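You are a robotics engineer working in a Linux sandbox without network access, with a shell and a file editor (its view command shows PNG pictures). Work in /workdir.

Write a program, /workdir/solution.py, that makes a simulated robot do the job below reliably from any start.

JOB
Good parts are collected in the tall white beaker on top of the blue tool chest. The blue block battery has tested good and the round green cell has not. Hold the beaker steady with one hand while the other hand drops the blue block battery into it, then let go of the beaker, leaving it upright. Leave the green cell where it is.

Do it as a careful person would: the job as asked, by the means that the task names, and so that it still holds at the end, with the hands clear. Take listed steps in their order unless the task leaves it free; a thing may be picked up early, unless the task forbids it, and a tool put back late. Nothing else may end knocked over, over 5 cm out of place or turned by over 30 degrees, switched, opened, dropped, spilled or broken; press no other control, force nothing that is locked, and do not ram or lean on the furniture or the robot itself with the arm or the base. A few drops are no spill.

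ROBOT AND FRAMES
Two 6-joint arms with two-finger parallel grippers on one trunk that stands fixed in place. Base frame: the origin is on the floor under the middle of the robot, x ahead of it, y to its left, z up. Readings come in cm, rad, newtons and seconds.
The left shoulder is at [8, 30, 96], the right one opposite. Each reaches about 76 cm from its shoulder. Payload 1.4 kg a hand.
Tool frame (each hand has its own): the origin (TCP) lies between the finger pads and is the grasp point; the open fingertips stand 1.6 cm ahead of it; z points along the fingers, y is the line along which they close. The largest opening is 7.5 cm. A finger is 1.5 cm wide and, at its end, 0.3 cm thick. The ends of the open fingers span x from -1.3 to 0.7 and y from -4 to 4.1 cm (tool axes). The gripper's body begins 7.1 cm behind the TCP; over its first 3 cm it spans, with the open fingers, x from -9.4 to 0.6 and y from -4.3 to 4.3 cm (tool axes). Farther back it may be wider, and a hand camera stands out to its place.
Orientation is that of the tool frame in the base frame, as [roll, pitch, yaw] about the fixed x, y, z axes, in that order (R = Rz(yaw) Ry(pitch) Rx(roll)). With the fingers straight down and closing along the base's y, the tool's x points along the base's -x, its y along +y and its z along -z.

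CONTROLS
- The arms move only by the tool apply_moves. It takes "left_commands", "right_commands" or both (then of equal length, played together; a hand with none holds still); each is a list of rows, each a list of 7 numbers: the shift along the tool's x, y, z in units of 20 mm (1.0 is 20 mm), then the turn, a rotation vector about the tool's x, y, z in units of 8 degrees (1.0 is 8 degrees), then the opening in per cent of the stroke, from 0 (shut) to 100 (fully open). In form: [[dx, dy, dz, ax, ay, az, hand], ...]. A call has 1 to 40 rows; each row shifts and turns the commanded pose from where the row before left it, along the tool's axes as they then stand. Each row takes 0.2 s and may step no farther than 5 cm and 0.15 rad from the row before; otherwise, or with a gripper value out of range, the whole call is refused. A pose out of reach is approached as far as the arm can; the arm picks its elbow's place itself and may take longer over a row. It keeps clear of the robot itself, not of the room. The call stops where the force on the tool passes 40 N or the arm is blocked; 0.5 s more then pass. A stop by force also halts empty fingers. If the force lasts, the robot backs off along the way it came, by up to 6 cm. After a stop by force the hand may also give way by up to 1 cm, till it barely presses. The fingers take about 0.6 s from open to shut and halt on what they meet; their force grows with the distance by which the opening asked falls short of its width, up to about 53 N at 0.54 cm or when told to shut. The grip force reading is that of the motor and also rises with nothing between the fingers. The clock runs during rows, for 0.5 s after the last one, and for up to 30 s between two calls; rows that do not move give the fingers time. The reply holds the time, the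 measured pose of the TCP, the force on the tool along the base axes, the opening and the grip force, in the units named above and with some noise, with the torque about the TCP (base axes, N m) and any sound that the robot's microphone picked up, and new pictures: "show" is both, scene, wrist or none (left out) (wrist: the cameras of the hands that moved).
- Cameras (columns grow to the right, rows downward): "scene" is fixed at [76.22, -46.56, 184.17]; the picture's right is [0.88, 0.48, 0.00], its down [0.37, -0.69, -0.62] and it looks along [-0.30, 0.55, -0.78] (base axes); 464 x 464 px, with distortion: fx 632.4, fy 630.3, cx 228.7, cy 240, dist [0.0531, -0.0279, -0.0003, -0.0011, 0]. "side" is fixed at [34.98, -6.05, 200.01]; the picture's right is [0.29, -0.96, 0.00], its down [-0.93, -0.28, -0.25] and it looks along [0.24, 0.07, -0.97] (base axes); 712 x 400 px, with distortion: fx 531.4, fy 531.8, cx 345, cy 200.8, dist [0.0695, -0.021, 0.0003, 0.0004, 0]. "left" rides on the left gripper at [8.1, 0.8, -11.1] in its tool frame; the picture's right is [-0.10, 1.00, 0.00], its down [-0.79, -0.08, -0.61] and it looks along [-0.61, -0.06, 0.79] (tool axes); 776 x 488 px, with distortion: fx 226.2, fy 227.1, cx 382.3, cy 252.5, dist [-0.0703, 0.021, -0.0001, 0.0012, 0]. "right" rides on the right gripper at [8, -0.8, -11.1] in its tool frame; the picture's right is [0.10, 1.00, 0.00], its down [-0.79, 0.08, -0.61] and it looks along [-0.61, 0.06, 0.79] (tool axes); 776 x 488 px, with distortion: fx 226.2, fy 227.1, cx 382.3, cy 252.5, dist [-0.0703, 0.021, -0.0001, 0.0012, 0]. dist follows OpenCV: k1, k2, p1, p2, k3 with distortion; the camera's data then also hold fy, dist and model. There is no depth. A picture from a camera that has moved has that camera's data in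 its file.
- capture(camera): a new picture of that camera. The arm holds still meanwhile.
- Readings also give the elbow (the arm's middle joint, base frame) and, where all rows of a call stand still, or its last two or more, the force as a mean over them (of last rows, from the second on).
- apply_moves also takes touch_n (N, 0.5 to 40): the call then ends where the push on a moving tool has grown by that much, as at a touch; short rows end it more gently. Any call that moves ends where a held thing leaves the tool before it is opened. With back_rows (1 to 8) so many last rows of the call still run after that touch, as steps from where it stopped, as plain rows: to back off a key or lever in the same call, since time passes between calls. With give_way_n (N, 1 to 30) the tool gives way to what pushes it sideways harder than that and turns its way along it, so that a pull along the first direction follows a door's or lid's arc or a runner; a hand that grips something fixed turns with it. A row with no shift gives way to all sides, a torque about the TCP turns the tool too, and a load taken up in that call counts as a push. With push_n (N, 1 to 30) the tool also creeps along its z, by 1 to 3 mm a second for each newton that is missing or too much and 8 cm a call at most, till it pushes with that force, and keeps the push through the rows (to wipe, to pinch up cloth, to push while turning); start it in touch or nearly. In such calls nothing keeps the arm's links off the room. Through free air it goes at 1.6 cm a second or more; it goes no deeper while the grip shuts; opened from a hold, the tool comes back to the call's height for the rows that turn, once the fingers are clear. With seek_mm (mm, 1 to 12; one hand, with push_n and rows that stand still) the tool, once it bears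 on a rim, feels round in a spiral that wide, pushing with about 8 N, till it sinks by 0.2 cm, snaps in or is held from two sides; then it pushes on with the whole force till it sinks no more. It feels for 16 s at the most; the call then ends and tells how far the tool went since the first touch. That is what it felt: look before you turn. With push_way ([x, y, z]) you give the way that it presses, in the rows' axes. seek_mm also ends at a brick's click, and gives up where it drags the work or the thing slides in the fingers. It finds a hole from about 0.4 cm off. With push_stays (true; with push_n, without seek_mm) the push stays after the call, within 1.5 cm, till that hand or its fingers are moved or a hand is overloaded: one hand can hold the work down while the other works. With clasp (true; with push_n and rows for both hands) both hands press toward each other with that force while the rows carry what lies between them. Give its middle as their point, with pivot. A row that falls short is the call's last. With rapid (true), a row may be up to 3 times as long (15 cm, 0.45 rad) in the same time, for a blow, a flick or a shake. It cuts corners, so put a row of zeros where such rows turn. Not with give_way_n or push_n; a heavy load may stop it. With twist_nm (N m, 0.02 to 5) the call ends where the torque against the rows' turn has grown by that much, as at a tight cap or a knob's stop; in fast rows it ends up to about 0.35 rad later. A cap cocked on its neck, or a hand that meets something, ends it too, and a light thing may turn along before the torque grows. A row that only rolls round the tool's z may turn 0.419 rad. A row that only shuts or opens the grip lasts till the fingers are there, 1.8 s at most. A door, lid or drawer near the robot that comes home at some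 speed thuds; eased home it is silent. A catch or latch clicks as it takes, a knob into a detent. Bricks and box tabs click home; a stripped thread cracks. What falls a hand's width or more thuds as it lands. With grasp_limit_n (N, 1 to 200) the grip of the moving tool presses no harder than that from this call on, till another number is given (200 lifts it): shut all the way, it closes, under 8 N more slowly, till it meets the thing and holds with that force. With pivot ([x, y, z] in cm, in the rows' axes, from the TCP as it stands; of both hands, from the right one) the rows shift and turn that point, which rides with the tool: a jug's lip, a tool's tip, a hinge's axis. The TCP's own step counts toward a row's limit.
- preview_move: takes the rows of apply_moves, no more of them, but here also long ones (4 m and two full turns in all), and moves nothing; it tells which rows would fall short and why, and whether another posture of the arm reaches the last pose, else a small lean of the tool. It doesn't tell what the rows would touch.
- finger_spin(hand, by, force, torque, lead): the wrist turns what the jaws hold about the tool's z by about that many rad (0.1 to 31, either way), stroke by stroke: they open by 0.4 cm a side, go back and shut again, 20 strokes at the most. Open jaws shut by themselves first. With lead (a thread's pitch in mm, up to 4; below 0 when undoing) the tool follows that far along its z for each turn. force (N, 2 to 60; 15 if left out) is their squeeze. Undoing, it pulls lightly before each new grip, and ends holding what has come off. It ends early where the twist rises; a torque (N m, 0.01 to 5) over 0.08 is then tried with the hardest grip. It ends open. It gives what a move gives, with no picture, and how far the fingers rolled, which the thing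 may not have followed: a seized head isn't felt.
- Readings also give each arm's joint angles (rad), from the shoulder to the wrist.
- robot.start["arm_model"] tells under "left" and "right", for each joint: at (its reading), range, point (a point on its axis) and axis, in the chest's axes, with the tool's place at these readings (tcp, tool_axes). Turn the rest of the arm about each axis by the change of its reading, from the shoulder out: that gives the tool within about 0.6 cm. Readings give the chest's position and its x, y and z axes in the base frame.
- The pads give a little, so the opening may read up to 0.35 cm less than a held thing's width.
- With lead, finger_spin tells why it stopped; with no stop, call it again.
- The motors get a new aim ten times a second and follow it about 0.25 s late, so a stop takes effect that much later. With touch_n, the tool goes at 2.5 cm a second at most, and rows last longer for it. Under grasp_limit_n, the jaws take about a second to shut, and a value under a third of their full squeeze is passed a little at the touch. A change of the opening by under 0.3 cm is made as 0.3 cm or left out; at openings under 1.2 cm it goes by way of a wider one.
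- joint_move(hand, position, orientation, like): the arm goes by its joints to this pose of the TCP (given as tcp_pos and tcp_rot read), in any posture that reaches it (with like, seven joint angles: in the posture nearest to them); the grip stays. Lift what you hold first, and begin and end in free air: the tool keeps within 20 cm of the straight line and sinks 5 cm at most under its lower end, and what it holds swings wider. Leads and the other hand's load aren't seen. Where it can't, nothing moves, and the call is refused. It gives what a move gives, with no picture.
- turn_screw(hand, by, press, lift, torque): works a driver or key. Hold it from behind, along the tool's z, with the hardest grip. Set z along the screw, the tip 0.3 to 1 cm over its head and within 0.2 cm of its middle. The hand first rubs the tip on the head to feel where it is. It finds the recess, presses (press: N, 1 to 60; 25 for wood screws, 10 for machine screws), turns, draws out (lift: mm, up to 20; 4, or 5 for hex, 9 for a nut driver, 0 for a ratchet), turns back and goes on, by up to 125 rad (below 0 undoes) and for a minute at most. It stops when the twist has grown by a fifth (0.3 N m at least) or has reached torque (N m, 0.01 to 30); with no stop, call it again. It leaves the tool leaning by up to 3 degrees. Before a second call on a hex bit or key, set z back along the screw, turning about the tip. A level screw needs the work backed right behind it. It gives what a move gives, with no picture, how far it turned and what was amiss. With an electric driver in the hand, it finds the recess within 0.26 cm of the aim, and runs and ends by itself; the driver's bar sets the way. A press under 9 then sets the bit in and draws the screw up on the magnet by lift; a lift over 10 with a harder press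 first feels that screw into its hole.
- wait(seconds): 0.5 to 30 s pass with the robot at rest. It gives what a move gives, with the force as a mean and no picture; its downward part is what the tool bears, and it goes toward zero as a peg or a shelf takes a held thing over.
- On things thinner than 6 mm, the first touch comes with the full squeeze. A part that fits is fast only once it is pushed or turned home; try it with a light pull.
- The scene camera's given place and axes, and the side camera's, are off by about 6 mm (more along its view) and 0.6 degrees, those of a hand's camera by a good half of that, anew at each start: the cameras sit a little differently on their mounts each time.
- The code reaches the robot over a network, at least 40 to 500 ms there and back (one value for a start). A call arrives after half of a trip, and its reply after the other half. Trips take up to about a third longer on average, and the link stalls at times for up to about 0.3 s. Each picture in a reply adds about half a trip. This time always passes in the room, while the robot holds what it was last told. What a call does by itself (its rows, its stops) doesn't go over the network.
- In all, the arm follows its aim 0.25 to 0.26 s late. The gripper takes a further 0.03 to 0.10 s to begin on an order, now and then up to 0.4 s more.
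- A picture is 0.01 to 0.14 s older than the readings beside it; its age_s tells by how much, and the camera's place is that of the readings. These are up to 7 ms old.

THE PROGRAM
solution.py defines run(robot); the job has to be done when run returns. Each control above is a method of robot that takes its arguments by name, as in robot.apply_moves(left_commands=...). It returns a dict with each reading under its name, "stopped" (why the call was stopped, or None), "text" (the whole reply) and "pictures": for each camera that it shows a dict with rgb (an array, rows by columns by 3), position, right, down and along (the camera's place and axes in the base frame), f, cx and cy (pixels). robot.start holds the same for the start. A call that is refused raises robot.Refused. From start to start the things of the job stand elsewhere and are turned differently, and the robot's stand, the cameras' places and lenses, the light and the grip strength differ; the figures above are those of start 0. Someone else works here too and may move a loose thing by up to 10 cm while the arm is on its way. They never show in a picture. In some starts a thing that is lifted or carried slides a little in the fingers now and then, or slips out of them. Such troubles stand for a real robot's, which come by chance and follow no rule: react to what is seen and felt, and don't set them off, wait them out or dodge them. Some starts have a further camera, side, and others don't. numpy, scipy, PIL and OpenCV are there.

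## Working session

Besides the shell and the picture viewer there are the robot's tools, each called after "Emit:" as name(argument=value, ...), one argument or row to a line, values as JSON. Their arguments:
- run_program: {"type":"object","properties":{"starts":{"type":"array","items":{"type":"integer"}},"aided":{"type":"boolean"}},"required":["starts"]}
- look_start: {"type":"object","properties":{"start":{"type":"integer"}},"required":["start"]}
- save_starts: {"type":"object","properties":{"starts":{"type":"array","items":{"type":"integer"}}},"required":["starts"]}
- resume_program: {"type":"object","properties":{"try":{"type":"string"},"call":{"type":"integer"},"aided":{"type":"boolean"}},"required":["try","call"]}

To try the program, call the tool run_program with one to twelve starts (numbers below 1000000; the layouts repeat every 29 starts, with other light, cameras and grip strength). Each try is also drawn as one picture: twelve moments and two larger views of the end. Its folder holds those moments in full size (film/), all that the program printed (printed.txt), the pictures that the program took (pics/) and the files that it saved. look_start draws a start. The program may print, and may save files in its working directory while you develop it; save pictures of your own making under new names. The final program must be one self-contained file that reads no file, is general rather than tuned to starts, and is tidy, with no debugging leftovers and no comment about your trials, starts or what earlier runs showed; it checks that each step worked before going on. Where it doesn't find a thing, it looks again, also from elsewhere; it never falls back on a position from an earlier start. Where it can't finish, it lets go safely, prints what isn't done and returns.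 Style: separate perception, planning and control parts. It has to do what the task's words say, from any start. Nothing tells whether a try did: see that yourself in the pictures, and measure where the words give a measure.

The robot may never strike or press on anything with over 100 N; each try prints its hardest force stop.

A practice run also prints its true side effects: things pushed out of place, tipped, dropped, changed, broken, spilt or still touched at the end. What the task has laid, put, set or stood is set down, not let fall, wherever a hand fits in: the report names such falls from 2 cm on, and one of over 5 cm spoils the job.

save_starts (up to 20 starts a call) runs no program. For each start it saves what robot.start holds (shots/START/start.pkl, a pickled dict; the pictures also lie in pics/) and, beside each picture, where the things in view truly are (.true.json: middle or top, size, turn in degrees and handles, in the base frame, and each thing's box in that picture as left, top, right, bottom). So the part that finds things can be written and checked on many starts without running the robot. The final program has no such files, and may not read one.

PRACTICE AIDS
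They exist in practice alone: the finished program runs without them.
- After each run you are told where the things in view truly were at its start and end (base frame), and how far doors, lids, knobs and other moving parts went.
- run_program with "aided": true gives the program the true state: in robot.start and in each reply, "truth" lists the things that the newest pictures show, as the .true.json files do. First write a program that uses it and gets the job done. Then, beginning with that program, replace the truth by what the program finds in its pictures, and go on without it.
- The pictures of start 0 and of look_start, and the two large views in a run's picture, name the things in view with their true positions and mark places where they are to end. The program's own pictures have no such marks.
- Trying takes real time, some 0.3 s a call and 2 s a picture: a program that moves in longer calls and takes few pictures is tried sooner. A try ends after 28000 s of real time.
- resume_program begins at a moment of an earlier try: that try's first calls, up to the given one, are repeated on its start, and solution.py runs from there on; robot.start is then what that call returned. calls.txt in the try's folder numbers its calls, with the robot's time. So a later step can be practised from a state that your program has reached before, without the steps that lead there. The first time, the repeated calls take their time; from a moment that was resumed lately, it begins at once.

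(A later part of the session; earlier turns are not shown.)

Emit:
run_program(
  starts=[261,262,263,264,265,266,267,268,269,270,271,272],
)

```text
start 261: the program ran to its end; ended at 125 s after 60 calls; force stops 0; side effects: none; picture: runs/030_start261/film.png
truly, at the start (base frame, cm): block battery middle [65.2, -7.9, 98.4], turned -64.0 degrees; water beaker middle [61.7, 3.1, 102.5], turned 5.0 degrees; rechargeable cell middle [60.0, 14.9, 96.7], turned -90.0 degrees; top tool chest drawer middle [66.1, 5.0, 87.2], slid to 0.0 (shut 0.0, open 37.5); second tool chest drawer middle [66.1, 5.0, 77.9], slid to 0.0 (shut 0.0, open 37.5); third tool chest drawer middle [66.1, 5.0, 68.5], slid to 0.0 (shut 0.0, open 37.5)
truly, at the end (base frame, cm): block battery middle [61.1, 2.0, 97.3], turned -37.0 degrees; water beaker middle [61.8, 2.9, 102.5], turned 5.0 degrees; rechargeable cell middle [60.0, 14.9, 96.7], turned -90.0 degrees
truly, parts that move: top tool chest drawer slides from 0 (shut) to 375 (open) mm: 0 at the start, 0 to 0 on the way, 0 at the end; second tool chest drawer slides from 0 (shut) to 375 (open) mm: 0 at the start, 0 to 0 on the way, 0 at the end; third tool chest drawer slides from 0 (shut) to 375 (open) mm: 0 at the start, 0 to 0 on the way, 0 at the end; fourth tool chest drawer slides from 0 (shut) to 375 (open) mm: 0 at the start, 0 to 0 on the way, 0 at the end
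Done: the battery is in the beaker, which stands upright and free.

start 262: the program ran to its end; ended at 124 s after 60 calls; force stops 0; side effects: none; picture: runs/030_start262/film.png
truly, at the start (base frame, cm): block battery middle [58.2, -14.2, 98.4], turned 57.0 degrees; water beaker middle [61.3, -2.1, 102.5], turned -54.0 degrees; rechargeable cell middle [60.0, 10.5, 96.7], turned -90.0 degrees; top tool chest drawer middle [66.1, 10.0, 87.2], slid to 0.0 (shut 0.0, open 37.5); second tool chest drawer middle [66.1, 10.0, 77.9], slid to 0.0 (shut 0.0, open 37.5); third tool chest drawer middle [66.1, 10.0, 68.5], slid to 0.0 (shut 0.0, open 37.5); fourth tool chest drawer middle [66.1, 10.0, 59.2], slid to 0.0 (shut 0.0, open 37.5)
truly, at the end (base frame, cm): block battery middle [62.3, -1.9, 98.8], turned 57.0 degrees; water beaker middle [61.5, -2.4, 102.5], turned -56.0 degrees; rechargeable cell middle [60.0, 10.5, 96.7], turned -90.0 degrees
truly, parts that move: top tool chest drawer slides from 0 (shut) to 375 (open) mm: 0 at the start, 0 to 0 on the way, 0 at the end; second tool chest drawer slides from 0 (shut) to 375 (open) mm: 0 at the start, 0 to 0 on the way, 0 at the end; third tool chest drawer slides from 0 (shut) to 375 (open) mm: 0 at the start, 0 to 0 on the way, 0 at the end; fourth tool chest drawer slides from 0 (shut) to 375 (open) mm: 0 at the start, 0 to 0 on the way, 0 at the end
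Done: the battery is in the beaker, which stands upright and free.

start 263: the program ran to its end; ended at 128 s after 60 calls; force stops 0; side effects: none; picture: runs/030_start263/film.png
truly, at the start (base frame, cm): block battery middle [61.7, -14.3, 98.4], turned -154.0 degrees; water beaker middle [61.6, -0.6, 102.5], turned 70.0 degrees; rechargeable cell middle [60.0, 11.0, 96.7], turned -90.0 degrees; top tool chest drawer middle [66.1, 10.0, 87.2], slid to -0.0 (shut 0.0, open 37.5); second tool chest drawer middle [66.1, 10.0, 77.9], slid to 0.0 (shut 0.0, open 37.5); third tool chest drawer middle [66.1, 10.0, 68.5], slid to 0.0 (shut 0.0, open 37.5); fourth tool chest drawer middle [66.1, 10.0, 59.2], slid to 0.0 (shut 0.0, open 37.5)
truly, at the end (base frame, cm): block battery middle [62.7, -0.8, 98.8], turned -141.0 degrees; water beaker middle [62.2, -1.0, 102.5], turned 71.0 degrees; rechargeable cell middle [60.0, 11.0, 96.7], turned -90.0 degrees; top tool chest drawer middle [66.1, 10.0, 87.2], slid to -0.0 (shut 0.0, open 37.5)
truly, parts that move: top tool chest drawer slides from 0 (shut) to 375 (open) mm: -0 at the start, -0 to -0 on the way, -0 at the end; second tool chest drawer slides from 0 (shut) to 375 (open) mm: 0 at the start, 0 to 0 on the way, 0 at the end; third tool chest drawer slides from 0 (shut) to 375 (open) mm: 0 at the start, 0 to 0 on the way, 0 at the end; fourth tool chest drawer slides from 0 (shut) to 375 (open) mm: 0 at the start, 0 to 0 on the way, 0 at the end
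Done: the battery is in the beaker, which stands upright and free.

start 264: the program ran to its end; ended at 189 s after 88 calls; force stops 0; side effects: none; picture: runs/030_start264/film.png
truly, at the start (base frame, cm): block battery middle [57.6, -24.1, 98.4], turned 104.0 degrees; water beaker middle [58.4, -15.4, 102.5], turned -172.0 degrees; rechargeable cell middle [60.0, 5.5, 96.7], turned -90.0 degrees; top tool chest drawer middle [66.1, 5.0, 87.2], slid to 0.0 (shut 0.0, open 37.5); second tool chest drawer middle [66.1, 5.0, 77.9], slid to 0.0 (shut 0.0, open 37.5); third tool chest drawer middle [66.1, 5.0, 68.5], slid to 0.0 (shut 0.0, open 37.5)
truly, at the end (base frame, cm): block battery middle [56.5, -16.0, 98.8], turned 41.0 degrees; water beaker middle [58.8, -15.3, 102.5], turned -173.0 degrees; rechargeable cell middle [60.0, 5.5, 96.7], turned -90.0 degrees
truly, parts that move: top tool chest drawer slides from 0 (shut) to 375 (open) mm: 0 at the start, 0 to 0 on the way, 0 at the end; second tool chest drawer slides from 0 (shut) to 375 (open) mm: 0 at the start, 0 to 0 on the way, 0 at the end; third tool chest drawer slides from 0 (shut) to 375 (open) mm: 0 at the start, 0 to 0 on the way, 0 at the end; fourth tool chest drawer slides from 0 (shut) to 375 (open) mm: 0 at the start, 0 to 0 on the way, 0 at the end
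Done: the battery is in the beaker, which stands upright and free.

start 265: the program ran to its end; ended at 109 s after 60 calls; force stops 0; side effects: none; picture: runs/030_start265/film.png
truly, at the start (base frame, cm): block battery middle [65.0, -13.1, 98.4], turned 29.0 degrees; water beaker middle [60.4, -4.7, 102.5], turned -82.0 degrees; rechargeable cell middle [60.0, 10.3, 96.7], turned -90.0 degrees; top tool chest drawer middle [66.1, 10.0, 87.2], slid to 0.0 (shut 0.0, open 37.5); second tool chest drawer middle [66.1, 10.0, 77.9], slid to 0.0 (shut 0.0, open 37.5); third tool chest drawer middle [66.1, 10.0, 68.5], slid to 0.0 (shut 0.0, open 37.5); fourth tool chest drawer middle [66.1, 10.0, 59.2], slid to 0.0 (shut 0.0, open 37.5)
truly, at the end (base frame, cm): block battery middle [61.4, -4.5, 98.8], turned 40.0 degrees; water beaker middle [60.3, -4.8, 102.5], turned -76.0 degrees; rechargeable cell middle [60.0, 10.3, 96.7], turned -90.0 degrees
truly, parts that move: top tool chest drawer slides from 0 (shut) to 375 (open) mm: 0 at the start, 0 to 0 on the way, 0 at the end; second tool chest drawer slides from 0 (shut) to 375 (open) mm: 0 at the start, 0 to 0 on the way, 0 at the end; third tool chest drawer slides from 0 (shut) to 375 (open) mm: 0 at the start, 0 to 0 on the way, 0 at the end; fourth tool chest drawer slides from 0 (shut) to 375 (open) mm: 0 at the start, 0 to 0 on the way, 0 at the end
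Done: the battery is in the beaker, which stands upright and free.

start 266: the program ran to its end; ended at 204 s after 89 calls; force stops 0; side effects: none; picture: runs/030_start266/film.png
truly, at the start (base frame, cm): block battery middle [61.9, -26.4, 98.4], turned 24.0 degrees; water beaker middle [59.5, -15.8, 102.5], turned 7.0 degrees; rechargeable cell middle [60.0, 12.6, 96.7], turned -90.0 degrees; top tool chest drawer middle [66.1, 5.0, 87.2], slid to 0.0 (shut 0.0, open 37.5); second tool chest drawer middle [66.1, 5.0, 77.9], slid to 0.0 (shut 0.0, open 37.5); third tool chest drawer middle [66.1, 5.0, 68.5], slid to 0.0 (shut 0.0, open 37.5)
truly, at the end (base frame, cm): block battery middle [60.0, -16.6, 98.8], turned -48.0 degrees; water beaker middle [59.4, -15.5, 102.5], turned 4.0 degrees; rechargeable cell middle [60.0, 12.6, 96.7], turned -90.0 degrees
truly, parts that move: top tool chest drawer slides from 0 (shut) to 375 (open) mm: 0 at the start, 0 to 0 on the way, 0 at the end; second tool chest drawer slides from 0 (shut) to 375 (open) mm: 0 at the start, 0 to 0 on the way, 0 at the end; third tool chest drawer slides from 0 (shut) to 375 (open) mm: 0 at the start, 0 to 0 on the way, 0 at the end; fourth tool chest drawer slides from 0 (shut) to 375 (open) mm: 0 at the start, 0 to 0 on the way, 0 at the end
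Done: the battery is in the beaker, which stands upright and free.

start 267: the program ran to its end; ended at 130 s after 60 calls; force stops 0; side effects: none; picture: runs/030_start267/film.png
truly, at the start (base frame, cm): block battery middle [68.5, -27.0, 98.4], turned -171.0 degrees; water beaker middle [61.4, -8.6, 102.5], turned -2.0 degrees; rechargeable cell middle [60.0, 13.6, 96.7], turned -90.0 degrees; top tool chest drawer middle [66.1, 5.0, 87.2], slid to 0.0 (shut 0.0, open 37.5); second tool chest drawer middle [66.1, 5.0, 77.9], slid to 0.0 (shut 0.0, open 37.5); third tool chest drawer middle [66.1, 5.0, 68.5], slid to 0.0 (shut 0.0, open 37.5)
truly, at the end (base frame, cm): block battery middle [60.8, -7.3, 99.0], turned -142.0 degrees; water beaker middle [61.9, -9.2, 102.5], turned 2.0 degrees; rechargeable cell middle [60.0, 13.6, 96.7], turned -90.0 degrees
truly, parts that move: top tool chest drawer slides from 0 (shut) to 375 (open) mm: 0 at the start, 0 to 0 on the way, 0 at the end; second tool chest drawer slides from 0 (shut) to 375 (open) mm: 0 at the start, 0 to 0 on the way, 0 at the end; third tool chest drawer slides from 0 (shut) to 375 (open) mm: 0 at the start, 0 to 0 on the way, 0 at the end
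Done: the battery is in the beaker, which stands upright and free.

start 268: the program ran to its end; ended at 135 s after 60 calls; force stops 0; side effects: none; picture: runs/030_start268/film.png
truly, at the start (base frame, cm): block battery middle [58.8, -8.7, 98.4], turned -153.0 degrees; water beaker middle [52.0, 2.0, 102.5], turned 5.0 degrees; rechargeable cell middle [50.0, 21.8, 96.7], turned -90.0 degrees; top tool chest drawer middle [56.1, 15.0, 87.2], slid to 0.0 (shut 0.0, open 37.5); second tool chest drawer middle [56.1, 15.0, 77.9], slid to 0.0 (shut 0.0, open 37.5); third tool chest drawer middle [56.1, 15.0, 68.5], slid to 0.0 (shut 0.0, open 37.5); fourth tool chest drawer middle [56.1, 15.0, 59.2], slid to 0.0 (shut 0.0, open 37.5); console top shell middle [73.0, 24.8, 97.9], turned -87.0 degrees; disc drive middle [75.9, -8.0, 98.0], turned -95.0 degrees
truly, at the end (base frame, cm): block battery middle [52.0, 2.7, 98.8], turned -116.0 degrees; water beaker middle [52.2, 1.8, 102.5], turned 7.0 degrees; rechargeable cell middle [50.0, 21.8, 96.7], turned -90.0 degrees; top tool chest drawer middle [56.1, 15.0, 87.2], slid to 0.0 (shut 0.0, open 37.5); console top shell middle [73.0, 24.8, 97.9], turned -87.0 degrees
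truly, parts that move: top tool chest drawer slides from 0 (shut) to 375 (open) mm: 0 at the start, 0 to 0 on the way, 0 at the end; second tool chest drawer slides from 0 (shut) to 375 (open) mm: 0 at the start, 0 to 0 on the way, 0 at the end; third tool chest drawer slides from 0 (shut) to 375 (open) mm: 0 at the start, 0 to 0 on the way, 0 at the end; fourth tool chest drawer slides from 0 (shut) to 375 (open) mm: 0 at the start, 0 to 0 on the way, 0 at the end
Done: the battery is in the beaker, which stands upright and free.

start 269: the program ran to its end; ended at 122 s after 61 calls; force stops 0; side effects: none; picture: runs/030_start269/film.png
truly, at the start (base frame, cm): block battery middle [69.0, -14.2, 98.4], turned 113.0 degrees; water beaker middle [54.4, -3.2, 102.5], turned 46.0 degrees; rechargeable cell middle [55.0, 16.1, 96.7], turned -90.0 degrees; top tool chest drawer middle [61.1, 10.0, 87.2], slid to 0.0 (shut 0.0, open 37.5); second tool chest drawer middle [61.1, 10.0, 77.9], slid to 0.0 (shut 0.0, open 37.5); third tool chest drawer middle [61.1, 10.0, 68.5], slid to 0.0 (shut 0.0, open 37.5)
truly, at the end (base frame, cm): block battery middle [54.4, -2.8, 98.8], turned 142.0 degrees; water beaker middle [54.3, -2.8, 102.5], turned 38.0 degrees; rechargeable cell middle [55.0, 16.1, 96.7], turned -90.0 degrees; top tool chest drawer middle [61.1, 10.0, 87.2], slid to 0.0 (shut 0.0, open 37.5)
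truly, parts that move: top tool chest drawer slides from 0 (shut) to 375 (open) mm: 0 at the start, 0 to 0 on the way, 0 at the end; second tool chest drawer slides from 0 (shut) to 375 (open) mm: 0 at the start, 0 to 0 on the way, 0 at the end; third tool chest drawer slides from 0 (shut) to 375 (open) mm: 0 at the start, 0 to 0 on the way, 0 at the end
Done: the battery is in the beaker, which stands upright and free.

start 270: the program ran to its end; ended at 180 s after 90 calls; force stops 0; side effects: none; picture: runs/030_start270/film.png
truly, at the start (base frame, cm): block battery middle [61.4, -27.2, 98.4], turned 4.0 degrees; water beaker middle [64.4, -11.4, 102.5], turned 6.0 degrees; rechargeable cell middle [65.0, 9.5, 96.7], turned -90.0 degrees; top tool chest drawer middle [71.1, 5.0, 87.2], slid to 0.0 (shut 0.0, open 37.5); second tool chest drawer middle [71.1, 5.0, 77.9], slid to 0.0 (shut 0.0, open 37.5); third tool chest drawer middle [71.1, 5.0, 68.5], slid to 0.0 (shut 0.0, open 37.5)
truly, at the end (base frame, cm): block battery middle [64.1, -10.0, 97.7], turned 106.0 degrees; water beaker middle [64.5, -11.2, 102.5], turned 9.0 degrees; rechargeable cell middle [65.0, 9.5, 96.7], turned -90.0 degrees
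truly, parts that move: top tool chest drawer slides from 0 (shut) to 375 (open) mm: 0 at the start, 0 to 0 on the way, 0 at the end; second tool chest drawer slides from 0 (shut) to 375 (open) mm: 0 at the start, 0 to 0 on the way, 0 at the end; third tool chest drawer slides from 0 (shut) to 375 (open) mm: 0 at the start, 0 to 0 on the way, 0 at the end; fourth tool chest drawer slides from 0 (shut) to 375 (open) mm: 0 at the start, 0 to 0 on the way, 0 at the end
Done: the battery is in the beaker, which stands upright and free.

start 271: the program ran to its end; ended at 219 s after 94 calls; force stops 0; side effects: none; picture: runs/030_start271/film.png
truly, at the start (base frame, cm): block battery middle [59.0, -17.0, 98.4], turned -94.0 degrees; water beaker middle [68.2, -15.6, 102.5], turned 108.0 degrees; rechargeable cell middle [60.0, 6.0, 96.7], turned -90.0 degrees; top tool chest drawer middle [66.1, 5.0, 87.2], slid to 0.0 (shut 0.0, open 37.5); second tool chest drawer middle [66.1, 5.0, 77.9], slid to 0.0 (shut 0.0, open 37.5); third tool chest drawer middle [66.1, 5.0, 68.5], slid to 0.0 (shut 0.0, open 37.5)
truly, at the end (base frame, cm): block battery middle [68.0, -13.5, 98.8], turned -38.0 degrees; water beaker middle [67.8, -13.2, 102.5], turned 104.0 degrees; rechargeable cell middle [60.0, 6.0, 96.7], turned -90.0 degrees
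truly, parts that move: top tool chest drawer slides from 0 (shut) to 375 (open) mm: 0 at the start, 0 to 0 on the way, 0 at the end; second tool chest drawer slides from 0 (shut) to 375 (open) mm: 0 at the start, 0 to 0 on the way, 0 at the end; third tool chest drawer slides from 0 (shut) to 375 (open) mm: 0 at the start, 0 to 0 on the way, 0 at the end; fourth tool chest drawer slides from 0 (shut) to 375 (open) mm: 0 at the start, 0 to 0 on the way, 0 at the end
Done: the battery is in the beaker, which stands upright and free.

start 272: the program ran to its end; ended at 136 s after 60 calls; force stops 0; side effects: none; picture: runs/030_start272/film.png
truly, at the start (base frame, cm): block battery middle [55.7, -13.4, 98.4], turned 174.0 degrees; water beaker middle [58.9, -2.8, 102.5], turned 47.0 degrees; rechargeable cell middle [60.0, 8.8, 96.7], turned -90.0 degrees; top tool chest drawer middle [66.1, 5.0, 87.2], slid to 0.0 (shut 0.0, open 37.5); second tool chest drawer middle [66.1, 5.0, 77.9], slid to 0.0 (shut 0.0, open 37.5); third tool chest drawer middle [66.1, 5.0, 68.5], slid to 0.0 (shut 0.0, open 37.5)
truly, at the end (base frame, cm): block battery middle [58.4, -1.0, 99.0], turned -178.0 degrees; water beaker middle [59.0, -3.1, 102.5], turned 46.0 degrees; rechargeable cell middle [60.0, 8.8, 96.7], turned -90.0 degrees
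truly, parts that move: top tool chest drawer slides from 0 (shut) to 375 (open) mm: 0 at the start, 0 to 0 on the way, 0 at the end; second tool chest drawer slides from 0 (shut) to 375 (open) mm: 0 at the start, 0 to 0 on the way, 0 at the end; third tool chest drawer slides from 0 (shut) to 375 (open) mm: 0 at the start, 0 to 0 on the way, 0 at the end
Done: the battery is in the beaker, which stands upright and free.
```

Emit:
run_program(
  starts=[273,274,275,276,277,278,279,280,281,282,283,284],
)

```text
start 273: the program ran to its end; ended at 110 s after 60 calls; force stops 0; side effects: none; picture: runs/031_start273/film.png
truly, at the start (base frame, cm): block battery middle [57.1, -10.6, 98.4], turned 28.0 degrees; water beaker middle [49.7, 9.1, 102.5], turned -77.0 degrees; rechargeable cell middle [50.0, 26.1, 96.7], turned -90.0 degrees; top tool chest drawer middle [56.1, 15.0, 87.2], slid to 0.0 (shut 0.0, open 37.5); second tool chest drawer middle [56.1, 15.0, 77.9], slid to 0.0 (shut 0.0, open 37.5); third tool chest drawer middle [56.1, 15.0, 68.5], slid to 0.0 (shut 0.0, open 37.5); fourth tool chest drawer middle [56.1, 15.0, 59.2], slid to 0.0 (shut 0.0, open 37.5); console top shell middle [73.0, 29.1, 97.9], turned -87.0 degrees; disc drive middle [75.9, -8.0, 98.0], turned -95.0 degrees
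truly, at the end (base frame, cm): block battery middle [50.3, 10.2, 98.8], turned 72.0 degrees; water beaker middle [49.8, 9.0, 102.5], turned -77.0 degrees; rechargeable cell middle [50.0, 26.1, 96.7], turned -90.0 degrees; top tool chest drawer middle [56.1, 15.0, 87.2], slid to 0.0 (shut 0.0, open 37.5); console top shell middle [73.0, 29.1, 97.9], turned -87.0 degrees
truly, parts that move: top tool chest drawer slides from 0 (shut) to 375 (open) mm: 0 at the start, 0 to 0 on the way, 0 at the end; second tool chest drawer slides from 0 (shut) to 375 (open) mm: 0 at the start, 0 to 0 on the way, 0 at the end; third tool chest drawer slides from 0 (shut) to 375 (open) mm: 0 at the start, 0 to 0 on the way, 0 at the end; fourth tool chest drawer slides from 0 (shut) to 375 (open) mm: 0 at the start, 0 to 0 on the way, 0 at the end
Done: the battery is in the beaker, which stands upright and free.

start 274: the program ran to its end; ended at 114 s after 61 calls; force stops 0; side effects: none; picture: runs/031_start274/film.png
truly, at the start (base frame, cm): block battery middle [62.9, -10.9, 98.4], turned 150.0 degrees; water beaker middle [63.0, -2.9, 102.5], turned -90.0 degrees; rechargeable cell middle [60.0, 12.1, 96.7], turned -90.0 degrees; top tool chest drawer middle [66.1, 5.0, 87.2], slid to 0.0 (shut 0.0, open 37.5); second tool chest drawer middle [66.1, 5.0, 77.9], slid to 0.0 (shut 0.0, open 37.5); third tool chest drawer middle [66.1, 5.0, 68.5], slid to 0.0 (shut 0.0, open 37.5)
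truly, at the end (base frame, cm): water beaker middle [63.8, -3.7, 102.5], turned -88.0 degrees; rechargeable cell middle [60.0, 12.1, 96.7], turned -90.0 degrees
truly, parts that move: top tool chest drawer slides from 0 (shut) to 375 (open) mm: 0 at the start, 0 to 0 on the way, 0 at the end; second tool chest drawer slides from 0 (shut) to 375 (open) mm: 0 at the start, 0 to 0 on the way, 0 at the end; third tool chest drawer slides from 0 (shut) to 375 (open) mm: 0 at the start, 0 to 0 on the way, 0 at the end; fourth tool chest drawer slides from 0 (shut) to 375 (open) mm: 0 at the start, 0 to 0 on the way, 0 at the end
Done: the battery is in the beaker, which stands upright and free.

start 275: the program ran to its end; ended at 145 s after 61 calls; force stops 0; side effects: none; picture: runs/031_start275/film.png
truly, at the start (base frame, cm): block battery middle [60.4, -7.3, 98.4], turned -22.0 degrees; water beaker middle [69.4, 5.0, 102.5], turned 13.0 degrees; rechargeable cell middle [62.3, 25.0, 96.7], turned -90.0 degrees; top tool chest drawer middle [71.1, 10.0, 87.2], slid to 0.0 (shut 0.0, open 37.5); second tool chest drawer middle [71.1, 10.0, 77.9], slid to 0.0 (shut 0.0, open 37.5); third tool chest drawer middle [71.1, 10.0, 68.5], slid to 0.0 (shut 0.0, open 37.5)
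truly, at the end (base frame, cm): block battery middle [69.3, 5.8, 97.3], turned 129.0 degrees; water beaker middle [70.5, 4.9, 102.5], turned 23.0 degrees; rechargeable cell middle [62.3, 25.0, 96.7], turned -90.0 degrees
truly, parts that move: top tool chest drawer slides from 0 (shut) to 375 (open) mm: 0 at the start, 0 to 0 on the way, 0 at the end; second tool chest drawer slides from 0 (shut) to 375 (open) mm: 0 at the start, 0 to 0 on the way, 0 at the end; third tool chest drawer slides from 0 (shut) to 375 (open) mm: 0 at the start, 0 to 0 on the way, 0 at the end; fourth tool chest drawer slides from 0 (shut) to 375 (open) mm: 0 at the start, 0 to 0 on the way, 0 at the end
Done: the battery is in the beaker, which stands upright and free.

start 276: the program ran to its end; ended at 189 s after 88 calls; force stops 0; side effects: none; picture: runs/031_start276/film.png
truly, at the start (base frame, cm): block battery middle [47.3, 25.5, 98.4], turned -114.0 degrees; water beaker middle [52.9, 37.6, 102.5], turned 146.0 degrees; rechargeable cell middle [29.3, 48.5, 96.7], turned -45.0 degrees; top tool chest drawer middle [39.7, 46.8, 87.2], slid to 0.0 (shut 0.0, open 37.5); console top shell middle [43.4, 66.9, 97.9], turned -42.0 degrees; second tool chest drawer middle [39.7, 46.8, 77.9], slid to 0.0 (shut 0.0, open 37.5); third tool chest drawer middle [39.7, 46.8, 68.5], slid to 0.0 (shut 0.0, open 37.5)
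truly, at the end (base frame, cm): block battery middle [60.3, 29.3, 98.8], turned -169.0 degrees; water beaker middle [58.5, 31.1, 102.5], turned 146.0 degrees; rechargeable cell middle [29.3, 48.5, 96.7], turned -45.0 degrees; top tool chest drawer middle [39.7, 46.8, 87.2], slid to 0.0 (shut 0.0, open 37.5); console top shell middle [43.4, 66.9, 97.9], turned -42.0 degrees; disc drive middle [69.9, 44.5, 98.0], turned -50.0 degrees; second tool chest drawer middle [39.7, 46.8, 77.9], slid to 0.0 (shut 0.0, open 37.5)
truly, parts that move: top tool chest drawer slides from 0 (shut) to 375 (open) mm: 0 at the start, 0 to 0 on the way, 0 at the end; second tool chest drawer slides from 0 (shut) to 375 (open) mm: 0 at the start, 0 to 0 on the way, 0 at the end; third tool chest drawer slides from 0 (shut) to 375 (open) mm: 0 at the start, 0 to 0 on the way, 0 at the end
Setback: the things don't stand as they did.
Done: the battery is in the beaker, which stands upright and free.

start 277: the program ran to its end; ended at 197 s after 87 calls; force stops 0; side effects: none; picture: runs/031_start277/film.png
truly, at the start (base frame, cm): block battery middle [63.1, 33.9, 98.4], turned 42.0 degrees; water beaker middle [47.9, 29.6, 102.5], turned 155.0 degrees; rechargeable cell middle [32.9, 44.9, 96.7], turned -45.0 degrees; top tool chest drawer middle [36.1, 50.3, 87.2], slid to 0.0 (shut 0.0, open 37.5); second tool chest drawer middle [36.1, 50.3, 77.9], slid to 0.0 (shut 0.0, open 37.5); console top shell middle [47.0, 63.3, 97.9], turned -42.0 degrees; third tool chest drawer middle [36.1, 50.3, 68.5], slid to 0.0 (shut 0.0, open 37.5); disc drive middle [66.4, 48.0, 98.0], turned -50.0 degrees
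truly, at the end (base frame, cm): block battery middle [48.2, 30.9, 99.1], turned 65.0 degrees; water beaker middle [48.1, 29.3, 102.5], turned 156.0 degrees; rechargeable cell middle [32.9, 44.9, 96.7], turned -45.0 degrees; top tool chest drawer middle [36.1, 50.3, 87.2], slid to 0.0 (shut 0.0, open 37.5); console top shell middle [47.0, 63.3, 97.9], turned -42.0 degrees; disc drive middle [66.4, 48.0, 98.0], turned -50.0 degrees; second tool chest drawer middle [36.1, 50.3, 77.9], slid to 0.0 (shut 0.0, open 37.5)
truly, parts that move: top tool chest drawer slides from 0 (shut) to 375 (open) mm: 0 at the start, 0 to 0 on the way, 0 at the end; second tool chest drawer slides from 0 (shut) to 375 (open) mm: 0 at the start, 0 to 0 on the way, 0 at the end; third tool chest drawer slides from 0 (shut) to 375 (open) mm: 0 at the start, 0 to 0 on the way, 0 at the end; fourth tool chest drawer slides from 0 (shut) to 375 (open) mm: 0 at the start, 0 to 0 on the way, 0 at the end
Done: the battery is in the beaker, which stands upright and free.

start 278: the program ran to its end; ended at 165 s after 77 calls; force stops 0; side effects: none; picture: runs/031_start278/film.png
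truly, at the start (base frame, cm): block battery middle [60.0, -25.3, 98.4], turned 84.0 degrees; water beaker middle [55.8, -13.3, 102.5], turned 11.0 degrees; rechargeable cell middle [50.0, 7.0, 96.7], turned -90.0 degrees; top tool chest drawer middle [56.1, 5.0, 87.2], slid to 0.0 (shut 0.0, open 37.5); second tool chest drawer middle [56.1, 5.0, 77.9], slid to 0.0 (shut 0.0, open 37.5); third tool chest drawer middle [56.1, 5.0, 68.5], slid to 0.0 (shut 0.0, open 37.5)
truly, at the end (base frame, cm): block battery middle [54.1, -12.9, 98.8], turned 132.0 degrees; water beaker middle [56.2, -13.8, 102.5], turned 13.0 degrees; rechargeable cell middle [50.0, 7.0, 96.7], turned -90.0 degrees; top tool chest drawer middle [56.1, 5.0, 87.2], slid to 0.0 (shut 0.0, open 37.5); disc drive middle [75.9, -18.0, 98.0], turned -95.0 degrees
truly, parts that move: top tool chest drawer slides from 0 (shut) to 375 (open) mm: 0 at the start, 0 to 0 on the way, 0 at the end; second tool chest drawer slides from 0 (shut) to 375 (open) mm: 0 at the start, 0 to 0 on the way, 0 at the end; third tool chest drawer slides from 0 (shut) to 375 (open) mm: 0 at the start, 0 to 0 on the way, 0 at the end
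Setback: a move was stopped: stopped in row 8 (right hand): the held thing left the tool; the commanded pose is now the measured one.
Done: the battery is in the beaker, which stands upright and free.

start 279: the program ran to its end; ended at 122 s after 61 calls; force stops 0; side effects: none; picture: runs/031_start279/film.png
truly, at the start (base frame, cm): block battery middle [56.9, -17.1, 98.4], turned -110.0 degrees; water beaker middle [55.1, -8.5, 102.5], turned 3.0 degrees; rechargeable cell middle [55.0, 7.4, 96.7], turned -90.0 degrees; top tool chest drawer middle [61.1, 5.0, 87.2], slid to 0.0 (shut 0.0, open 37.5); second tool chest drawer middle [61.1, 5.0, 77.9], slid to 0.0 (shut 0.0, open 37.5); third tool chest drawer middle [61.1, 5.0, 68.5], slid to 0.0 (shut 0.0, open 37.5)
truly, at the end (base frame, cm): block battery middle [53.8, -7.2, 98.8], turned -130.0 degrees; water beaker middle [55.9, -9.0, 102.5], turned 9.0 degrees; rechargeable cell middle [55.0, 7.4, 96.7], turned -90.0 degrees; top tool chest drawer middle [61.1, 5.0, 87.2], slid to 0.0 (shut 0.0, open 37.5)
truly, parts that move: top tool chest drawer slides from 0 (shut) to 375 (open) mm: 0 at the start, 0 to 0 on the way, 0 at the end; second tool chest drawer slides from 0 (shut) to 375 (open) mm: 0 at the start, 0 to 0 on the way, 0 at the end; third tool chest drawer slides from 0 (shut) to 375 (open) mm: 0 at the start, 0 to 0 on the way, 0 at the end
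Done: the battery is in the beaker, which stands upright and free.

start 280: the program ran to its end; ended at 110 s after 60 calls; force stops 0; side effects: none; picture: runs/031_start280/film.png
truly, at the start (base frame, cm): block battery middle [56.1, -3.4, 98.4], turned 76.0 degrees; water beaker middle [56.6, 7.3, 102.5], turned -112.0 degrees; rechargeable cell middle [55.0, 21.7, 96.7], turned -90.0 degrees; top tool chest drawer middle [61.1, 20.0, 87.2], slid to 0.0 (shut 0.0, open 37.5); second tool chest drawer middle [61.1, 20.0, 77.9], slid to 0.0 (shut 0.0, open 37.5); third tool chest drawer middle [61.1, 20.0, 68.5], slid to 0.0 (shut 0.0, open 37.5); fourth tool chest drawer middle [61.1, 20.0, 59.2], slid to 0.0 (shut 0.0, open 37.5)
truly, at the end (base frame, cm): block battery middle [57.1, 8.6, 98.8], turned 68.0 degrees; water beaker middle [56.9, 7.4, 102.5], turned -113.0 degrees; rechargeable cell middle [55.0, 21.7, 96.7], turned -90.0 degrees; top tool chest drawer middle [61.1, 20.0, 87.2], slid to 0.0 (shut 0.0, open 37.5)
truly, parts that move: top tool chest drawer slides from 0 (shut) to 375 (open) mm: 0 at the start, 0 to 0 on the way, 0 at the end; second tool chest drawer slides from 0 (shut) to 375 (open) mm: 0 at the start, 0 to 0 on the way, 0 at the end; third tool chest drawer slides from 0 (shut) to 375 (open) mm: 0 at the start, 0 to 0 on the way, 0 at the end; fourth tool chest drawer slides from 0 (shut) to 375 (open) mm: 0 at the start, 0 to 0 on the way, 0 at the end
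Done: the battery is in the beaker, which stands upright and free.

start 281: the program ran to its end; ended at 109 s after 60 calls; force stops 0; side effects: none; picture: runs/031_start281/film.png
truly, at the start (base frame, cm): block battery middle [56.3, -21.7, 98.4], turned 31.0 degrees; water beaker middle [60.8, -8.4, 102.5], turned 83.0 degrees; rechargeable cell middle [60.0, 11.0, 96.7], turned -90.0 degrees; top tool chest drawer middle [66.1, 5.0, 87.2], slid to 0.0 (shut 0.0, open 37.5); second tool chest drawer middle [66.1, 5.0, 77.9], slid to 0.0 (shut 0.0, open 37.5); third tool chest drawer middle [66.1, 5.0, 68.5], slid to 0.0 (shut 0.0, open 37.5)
truly, at the end (base frame, cm): block battery middle [62.0, -7.4, 98.8], turned -33.0 degrees; water beaker middle [62.1, -9.8, 102.5], turned 97.0 degrees; rechargeable cell middle [60.0, 11.0, 96.7], turned -90.0 degrees
truly, parts that move: top tool chest drawer slides from 0 (shut) to 375 (open) mm: 0 at the start, 0 to 0 on the way, 0 at the end; second tool chest drawer slides from 0 (shut) to 375 (open) mm: 0 at the start, 0 to 0 on the way, 0 at the end; third tool chest drawer slides from 0 (shut) to 375 (open) mm: 0 at the start, 0 to 0 on the way, 0 at the end
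Done: the battery is in the beaker, which stands upright and free.

start 282: the program ran to its end; ended at 140 s after 60 calls; force stops 0; side effects: none; picture: runs/031_start282/film.png
truly, at the start (base frame, cm): block battery middle [53.8, -9.0, 98.4], turned -86.0 degrees; water beaker middle [56.8, 2.4, 102.5], turned 94.0 degrees; rechargeable cell middle [55.0, 15.9, 96.7], turned -90.0 degrees; top tool chest drawer middle [61.1, 5.0, 87.2], slid to 0.0 (shut 0.0, open 37.5); second tool chest drawer middle [61.1, 5.0, 77.9], slid to 0.0 (shut 0.0, open 37.5); third tool chest drawer middle [61.1, 5.0, 68.5], slid to 0.0 (shut 0.0, open 37.5)
truly, at the end (base frame, cm): block battery middle [56.6, 1.4, 97.3], turned -19.0 degrees; water beaker middle [57.3, 2.4, 102.5], turned 96.0 degrees; rechargeable cell middle [55.0, 15.9, 96.7], turned -90.0 degrees; top tool chest drawer middle [61.1, 5.0, 87.2], slid to 0.0 (shut 0.0, open 37.5)
truly, parts that move: top tool chest drawer slides from 0 (shut) to 375 (open) mm: 0 at the start, 0 to 0 on the way, 0 at the end; second tool chest drawer slides from 0 (shut) to 375 (open) mm: 0 at the start, 0 to 0 on the way, 0 at the end; third tool chest drawer slides from 0 (shut) to 375 (open) mm: 0 at the start, 0 to 0 on the way, 0 at the end; fourth tool chest drawer slides from 0 (shut) to 375 (open) mm: 0 at the start, 0 to 0 on the way, 0 at the end
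Done: the battery is in the beaker, which stands upright and free.

start 283: the program ran to its end; ended at 122 s after 61 calls; force stops 0; side effects: none; picture: runs/031_start283/film.png
truly, at the start (base frame, cm): block battery middle [61.9, -5.6, 98.4], turned 39.0 degrees; water beaker middle [58.7, 10.5, 102.5], turned 55.0 degrees; rechargeable cell middle [55.0, 30.2, 96.7], turned -90.0 degrees; top tool chest drawer middle [61.1, 20.0, 87.2], slid to 0.0 (shut 0.0, open 37.5); second tool chest drawer middle [61.1, 20.0, 77.9], slid to 0.0 (shut 0.0, open 37.5); third tool chest drawer middle [61.1, 20.0, 68.5], slid to 0.0 (shut 0.0, open 37.5); fourth tool chest drawer middle [61.1, 20.0, 59.2], slid to 0.0 (shut 0.0, open 37.5)
truly, at the end (base frame, cm): block battery middle [59.2, 10.9, 98.8], turned 52.0 degrees; water beaker middle [58.9, 10.4, 102.5], turned 59.0 degrees; rechargeable cell middle [55.0, 30.2, 96.7], turned -90.0 degrees; top tool chest drawer middle [61.1, 20.0, 87.2], slid to 0.0 (shut 0.0, open 37.5)
truly, parts that move: top tool chest drawer slides from 0 (shut) to 375 (open) mm: 0 at the start, 0 to 0 on the way, 0 at the end; second tool chest drawer slides from 0 (shut) to 375 (open) mm: 0 at the start, 0 to 0 on the way, 0 at the end; third tool chest drawer slides from 0 (shut) to 375 (open) mm: 0 at the start, 0 to 0 on the way, 0 at the end; fourth tool chest drawer slides from 0 (shut) to 375 (open) mm: 0 at the start, 0 to 0 on the way, 0 at the end
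Done: the battery is in the beaker, which stands upright and free.

start 284: the program ran to its end; ended at 124 s after 61 calls; force stops 0; side effects: none; picture: runs/031_start284/film.png
truly, at the start (base frame, cm): block battery middle [51.1, -22.8, 98.4], turned 149.0 degrees; water beaker middle [55.1, -9.4, 102.5], turned 120.0 degrees; rechargeable cell middle [55.0, 5.7, 96.7], turned -90.0 degrees; top tool chest drawer middle [61.1, 5.0, 87.2], slid to 0.0 (shut 0.0, open 37.5); second tool chest drawer middle [61.1, 5.0, 77.9], slid to 0.0 (shut 0.0, open 37.5); third tool chest drawer middle [61.1, 5.0, 68.5], slid to 0.0 (shut 0.0, open 37.5)
truly, at the end (base frame, cm): block battery middle [55.7, -8.4, 97.7], turned 63.0 degrees; water beaker middle [55.0, -9.6, 102.5], turned 124.0 degrees; rechargeable cell middle [55.0, 5.7, 96.7], turned -90.0 degrees; top tool chest drawer middle [61.1, 5.0, 87.2], slid to 0.0 (shut 0.0, open 37.5)
truly, parts that move: top tool chest drawer slides from 0 (shut) to 375 (open) mm: 0 at the start, 0 to 0 on the way, 0 at the end; second tool chest drawer slides from 0 (shut) to 375 (open) mm: 0 at the start, 0 to 0 on the way, 0 at the end; third tool chest drawer slides from 0 (shut) to 375 (open) mm: 0 at the start, 0 to 0 on the way, 0 at the end
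Done: the battery is in the beaker, which stands upright and free.
```

View /workdir/runs/030_start271/film.png

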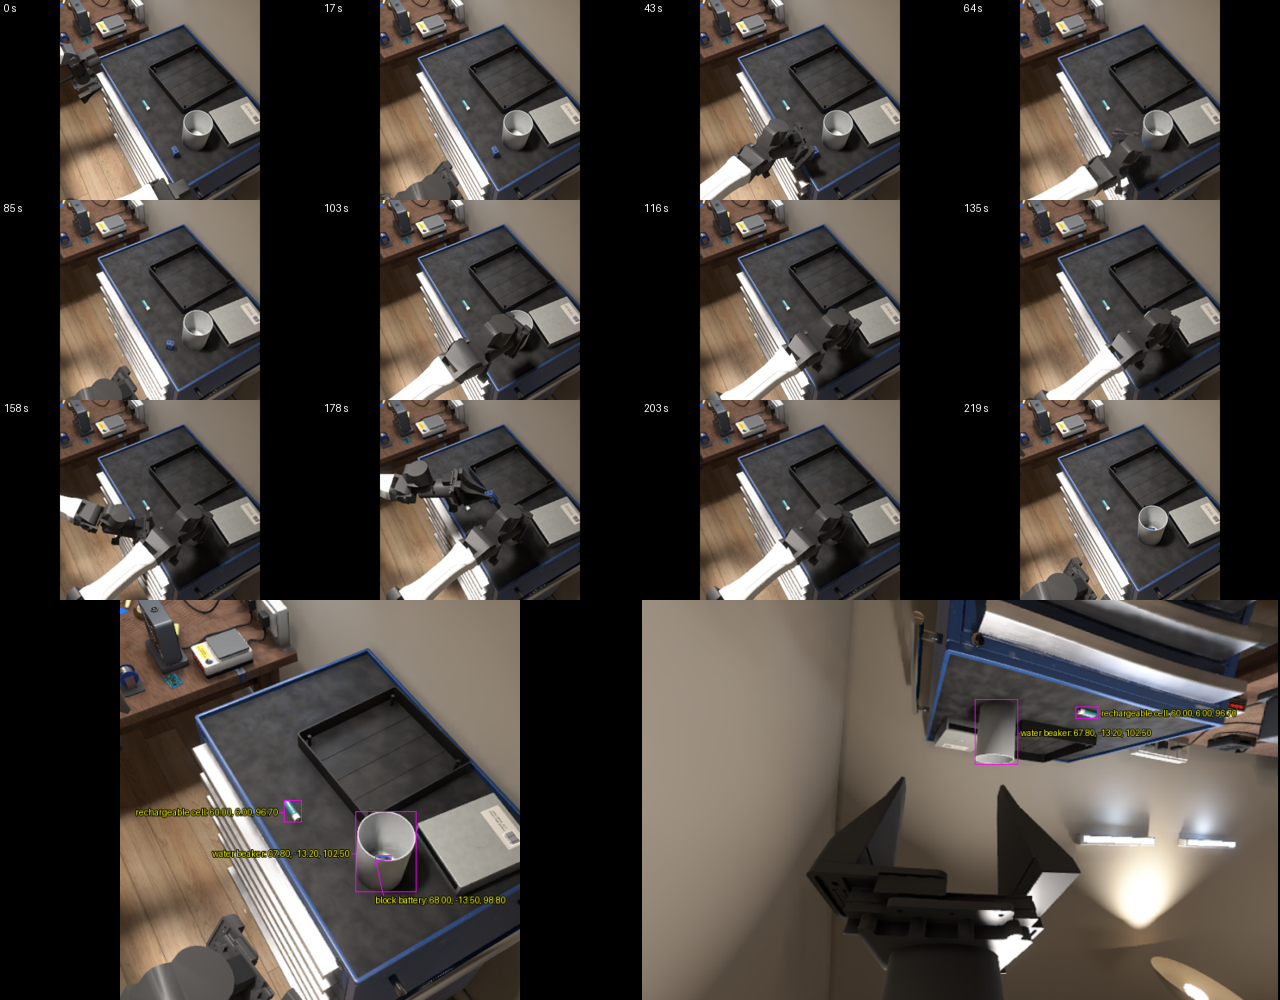

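View /workdir/runs/031_start274/film.png

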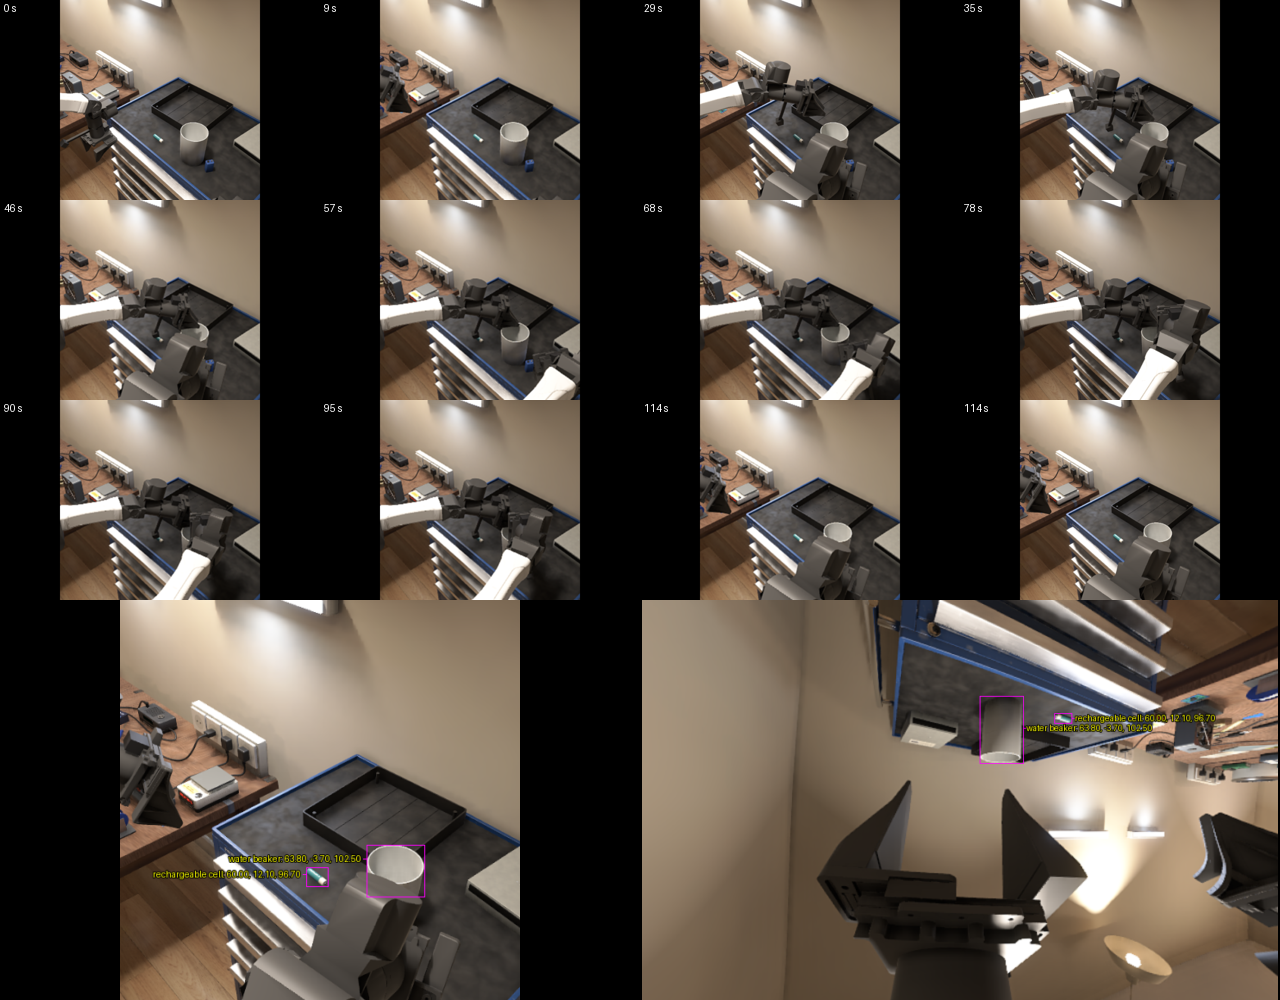

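View /workdir/runs/031_start278/film.png

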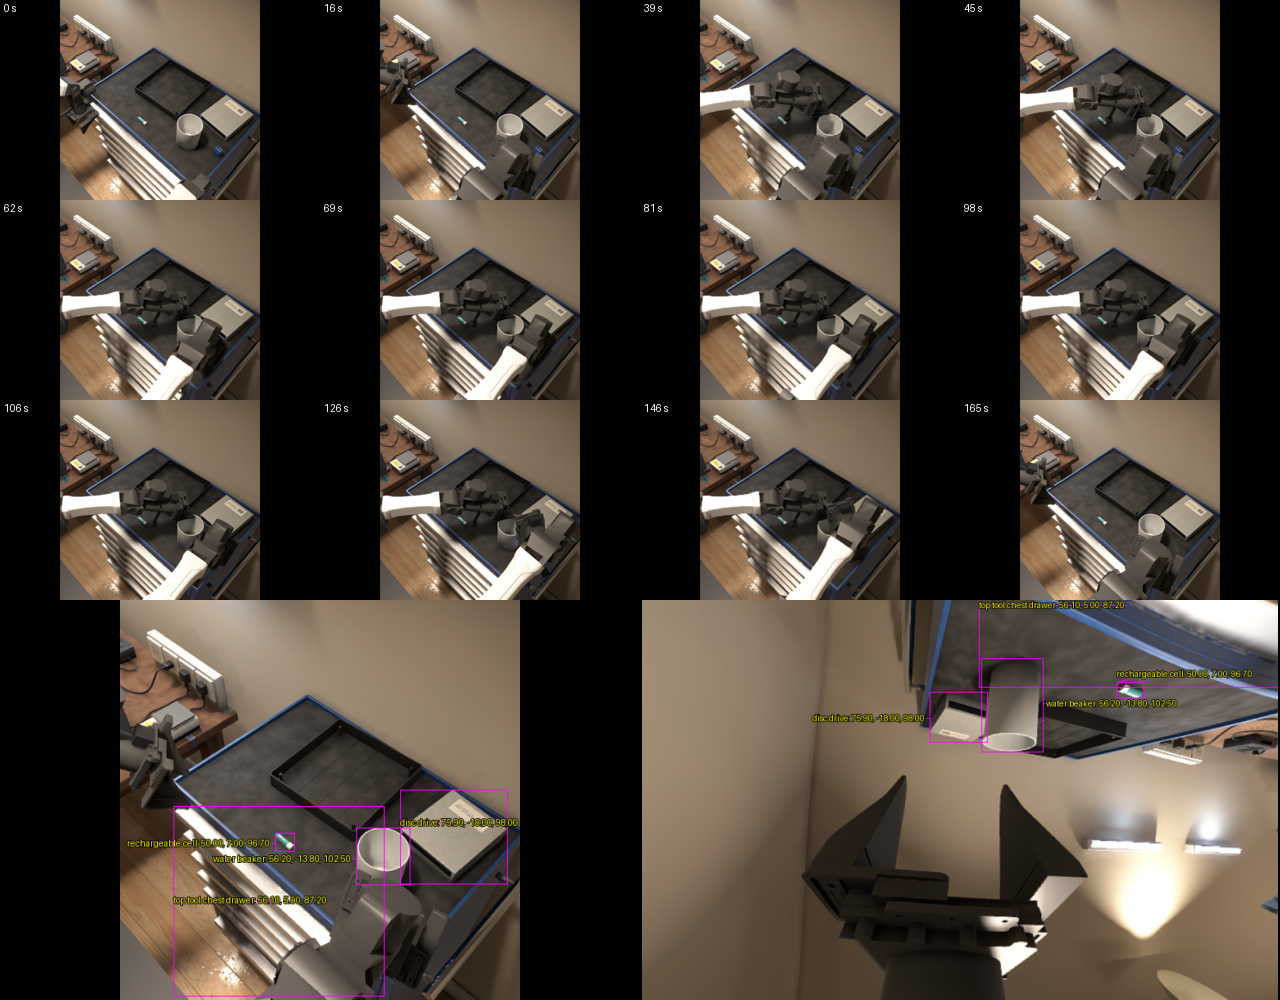

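```bash
cd /workdir; tail -22 runs/031_start274/calls.txt; ls runs/031_start274/pics | grep png | tail -14
```

```text
40 78.1 s capture
41 78.2 s capture
42 83.1 s apply_moves
43 83.2 s capture
44 83.3 s capture
45 83.4 s capture
46 89.7 s apply_moves
47 89.8 s capture
48 89.9 s capture
49 90.0 s capture
50 95.4 s apply_moves
51 98.0 s apply_moves
52 102.0 s apply_moves
53 103.5 s apply_moves
54 105.1 s apply_moves
55 107.7 s apply_moves
56 112.1 s apply_moves
57 113.7 s apply_moves
58 113.7 s capture
59 113.8 s capture
60 113.9 s capture
61 114.0 s capture
040_right.png
047_scene.png
048_side.png
049_right.png
052_scene.png
053_side.png
054_right.png
057_scene.png
058_side.png
059_right.png
072_scene.png
073_side.png
074_left.png
075_right.png
```

```bash
cd /workdir; python3 - <<'E'
import cv2,numpy as np
p='runs/031_start274/pics/'
a=[cv2.imread(p+f) for f in ('059_right.png','073_side.png','074_left.png','075_right.png')]
a=[cv2.resize(x,(776,488)) for x in a]
im=np.vstack([np.hstack(a[:2]),np.hstack(a[2:])]); im=(255*(im/255.)**.75).astype(np.uint8)
cv2.imwrite('v/m.png',im)
E
```

```text
(no output)
```

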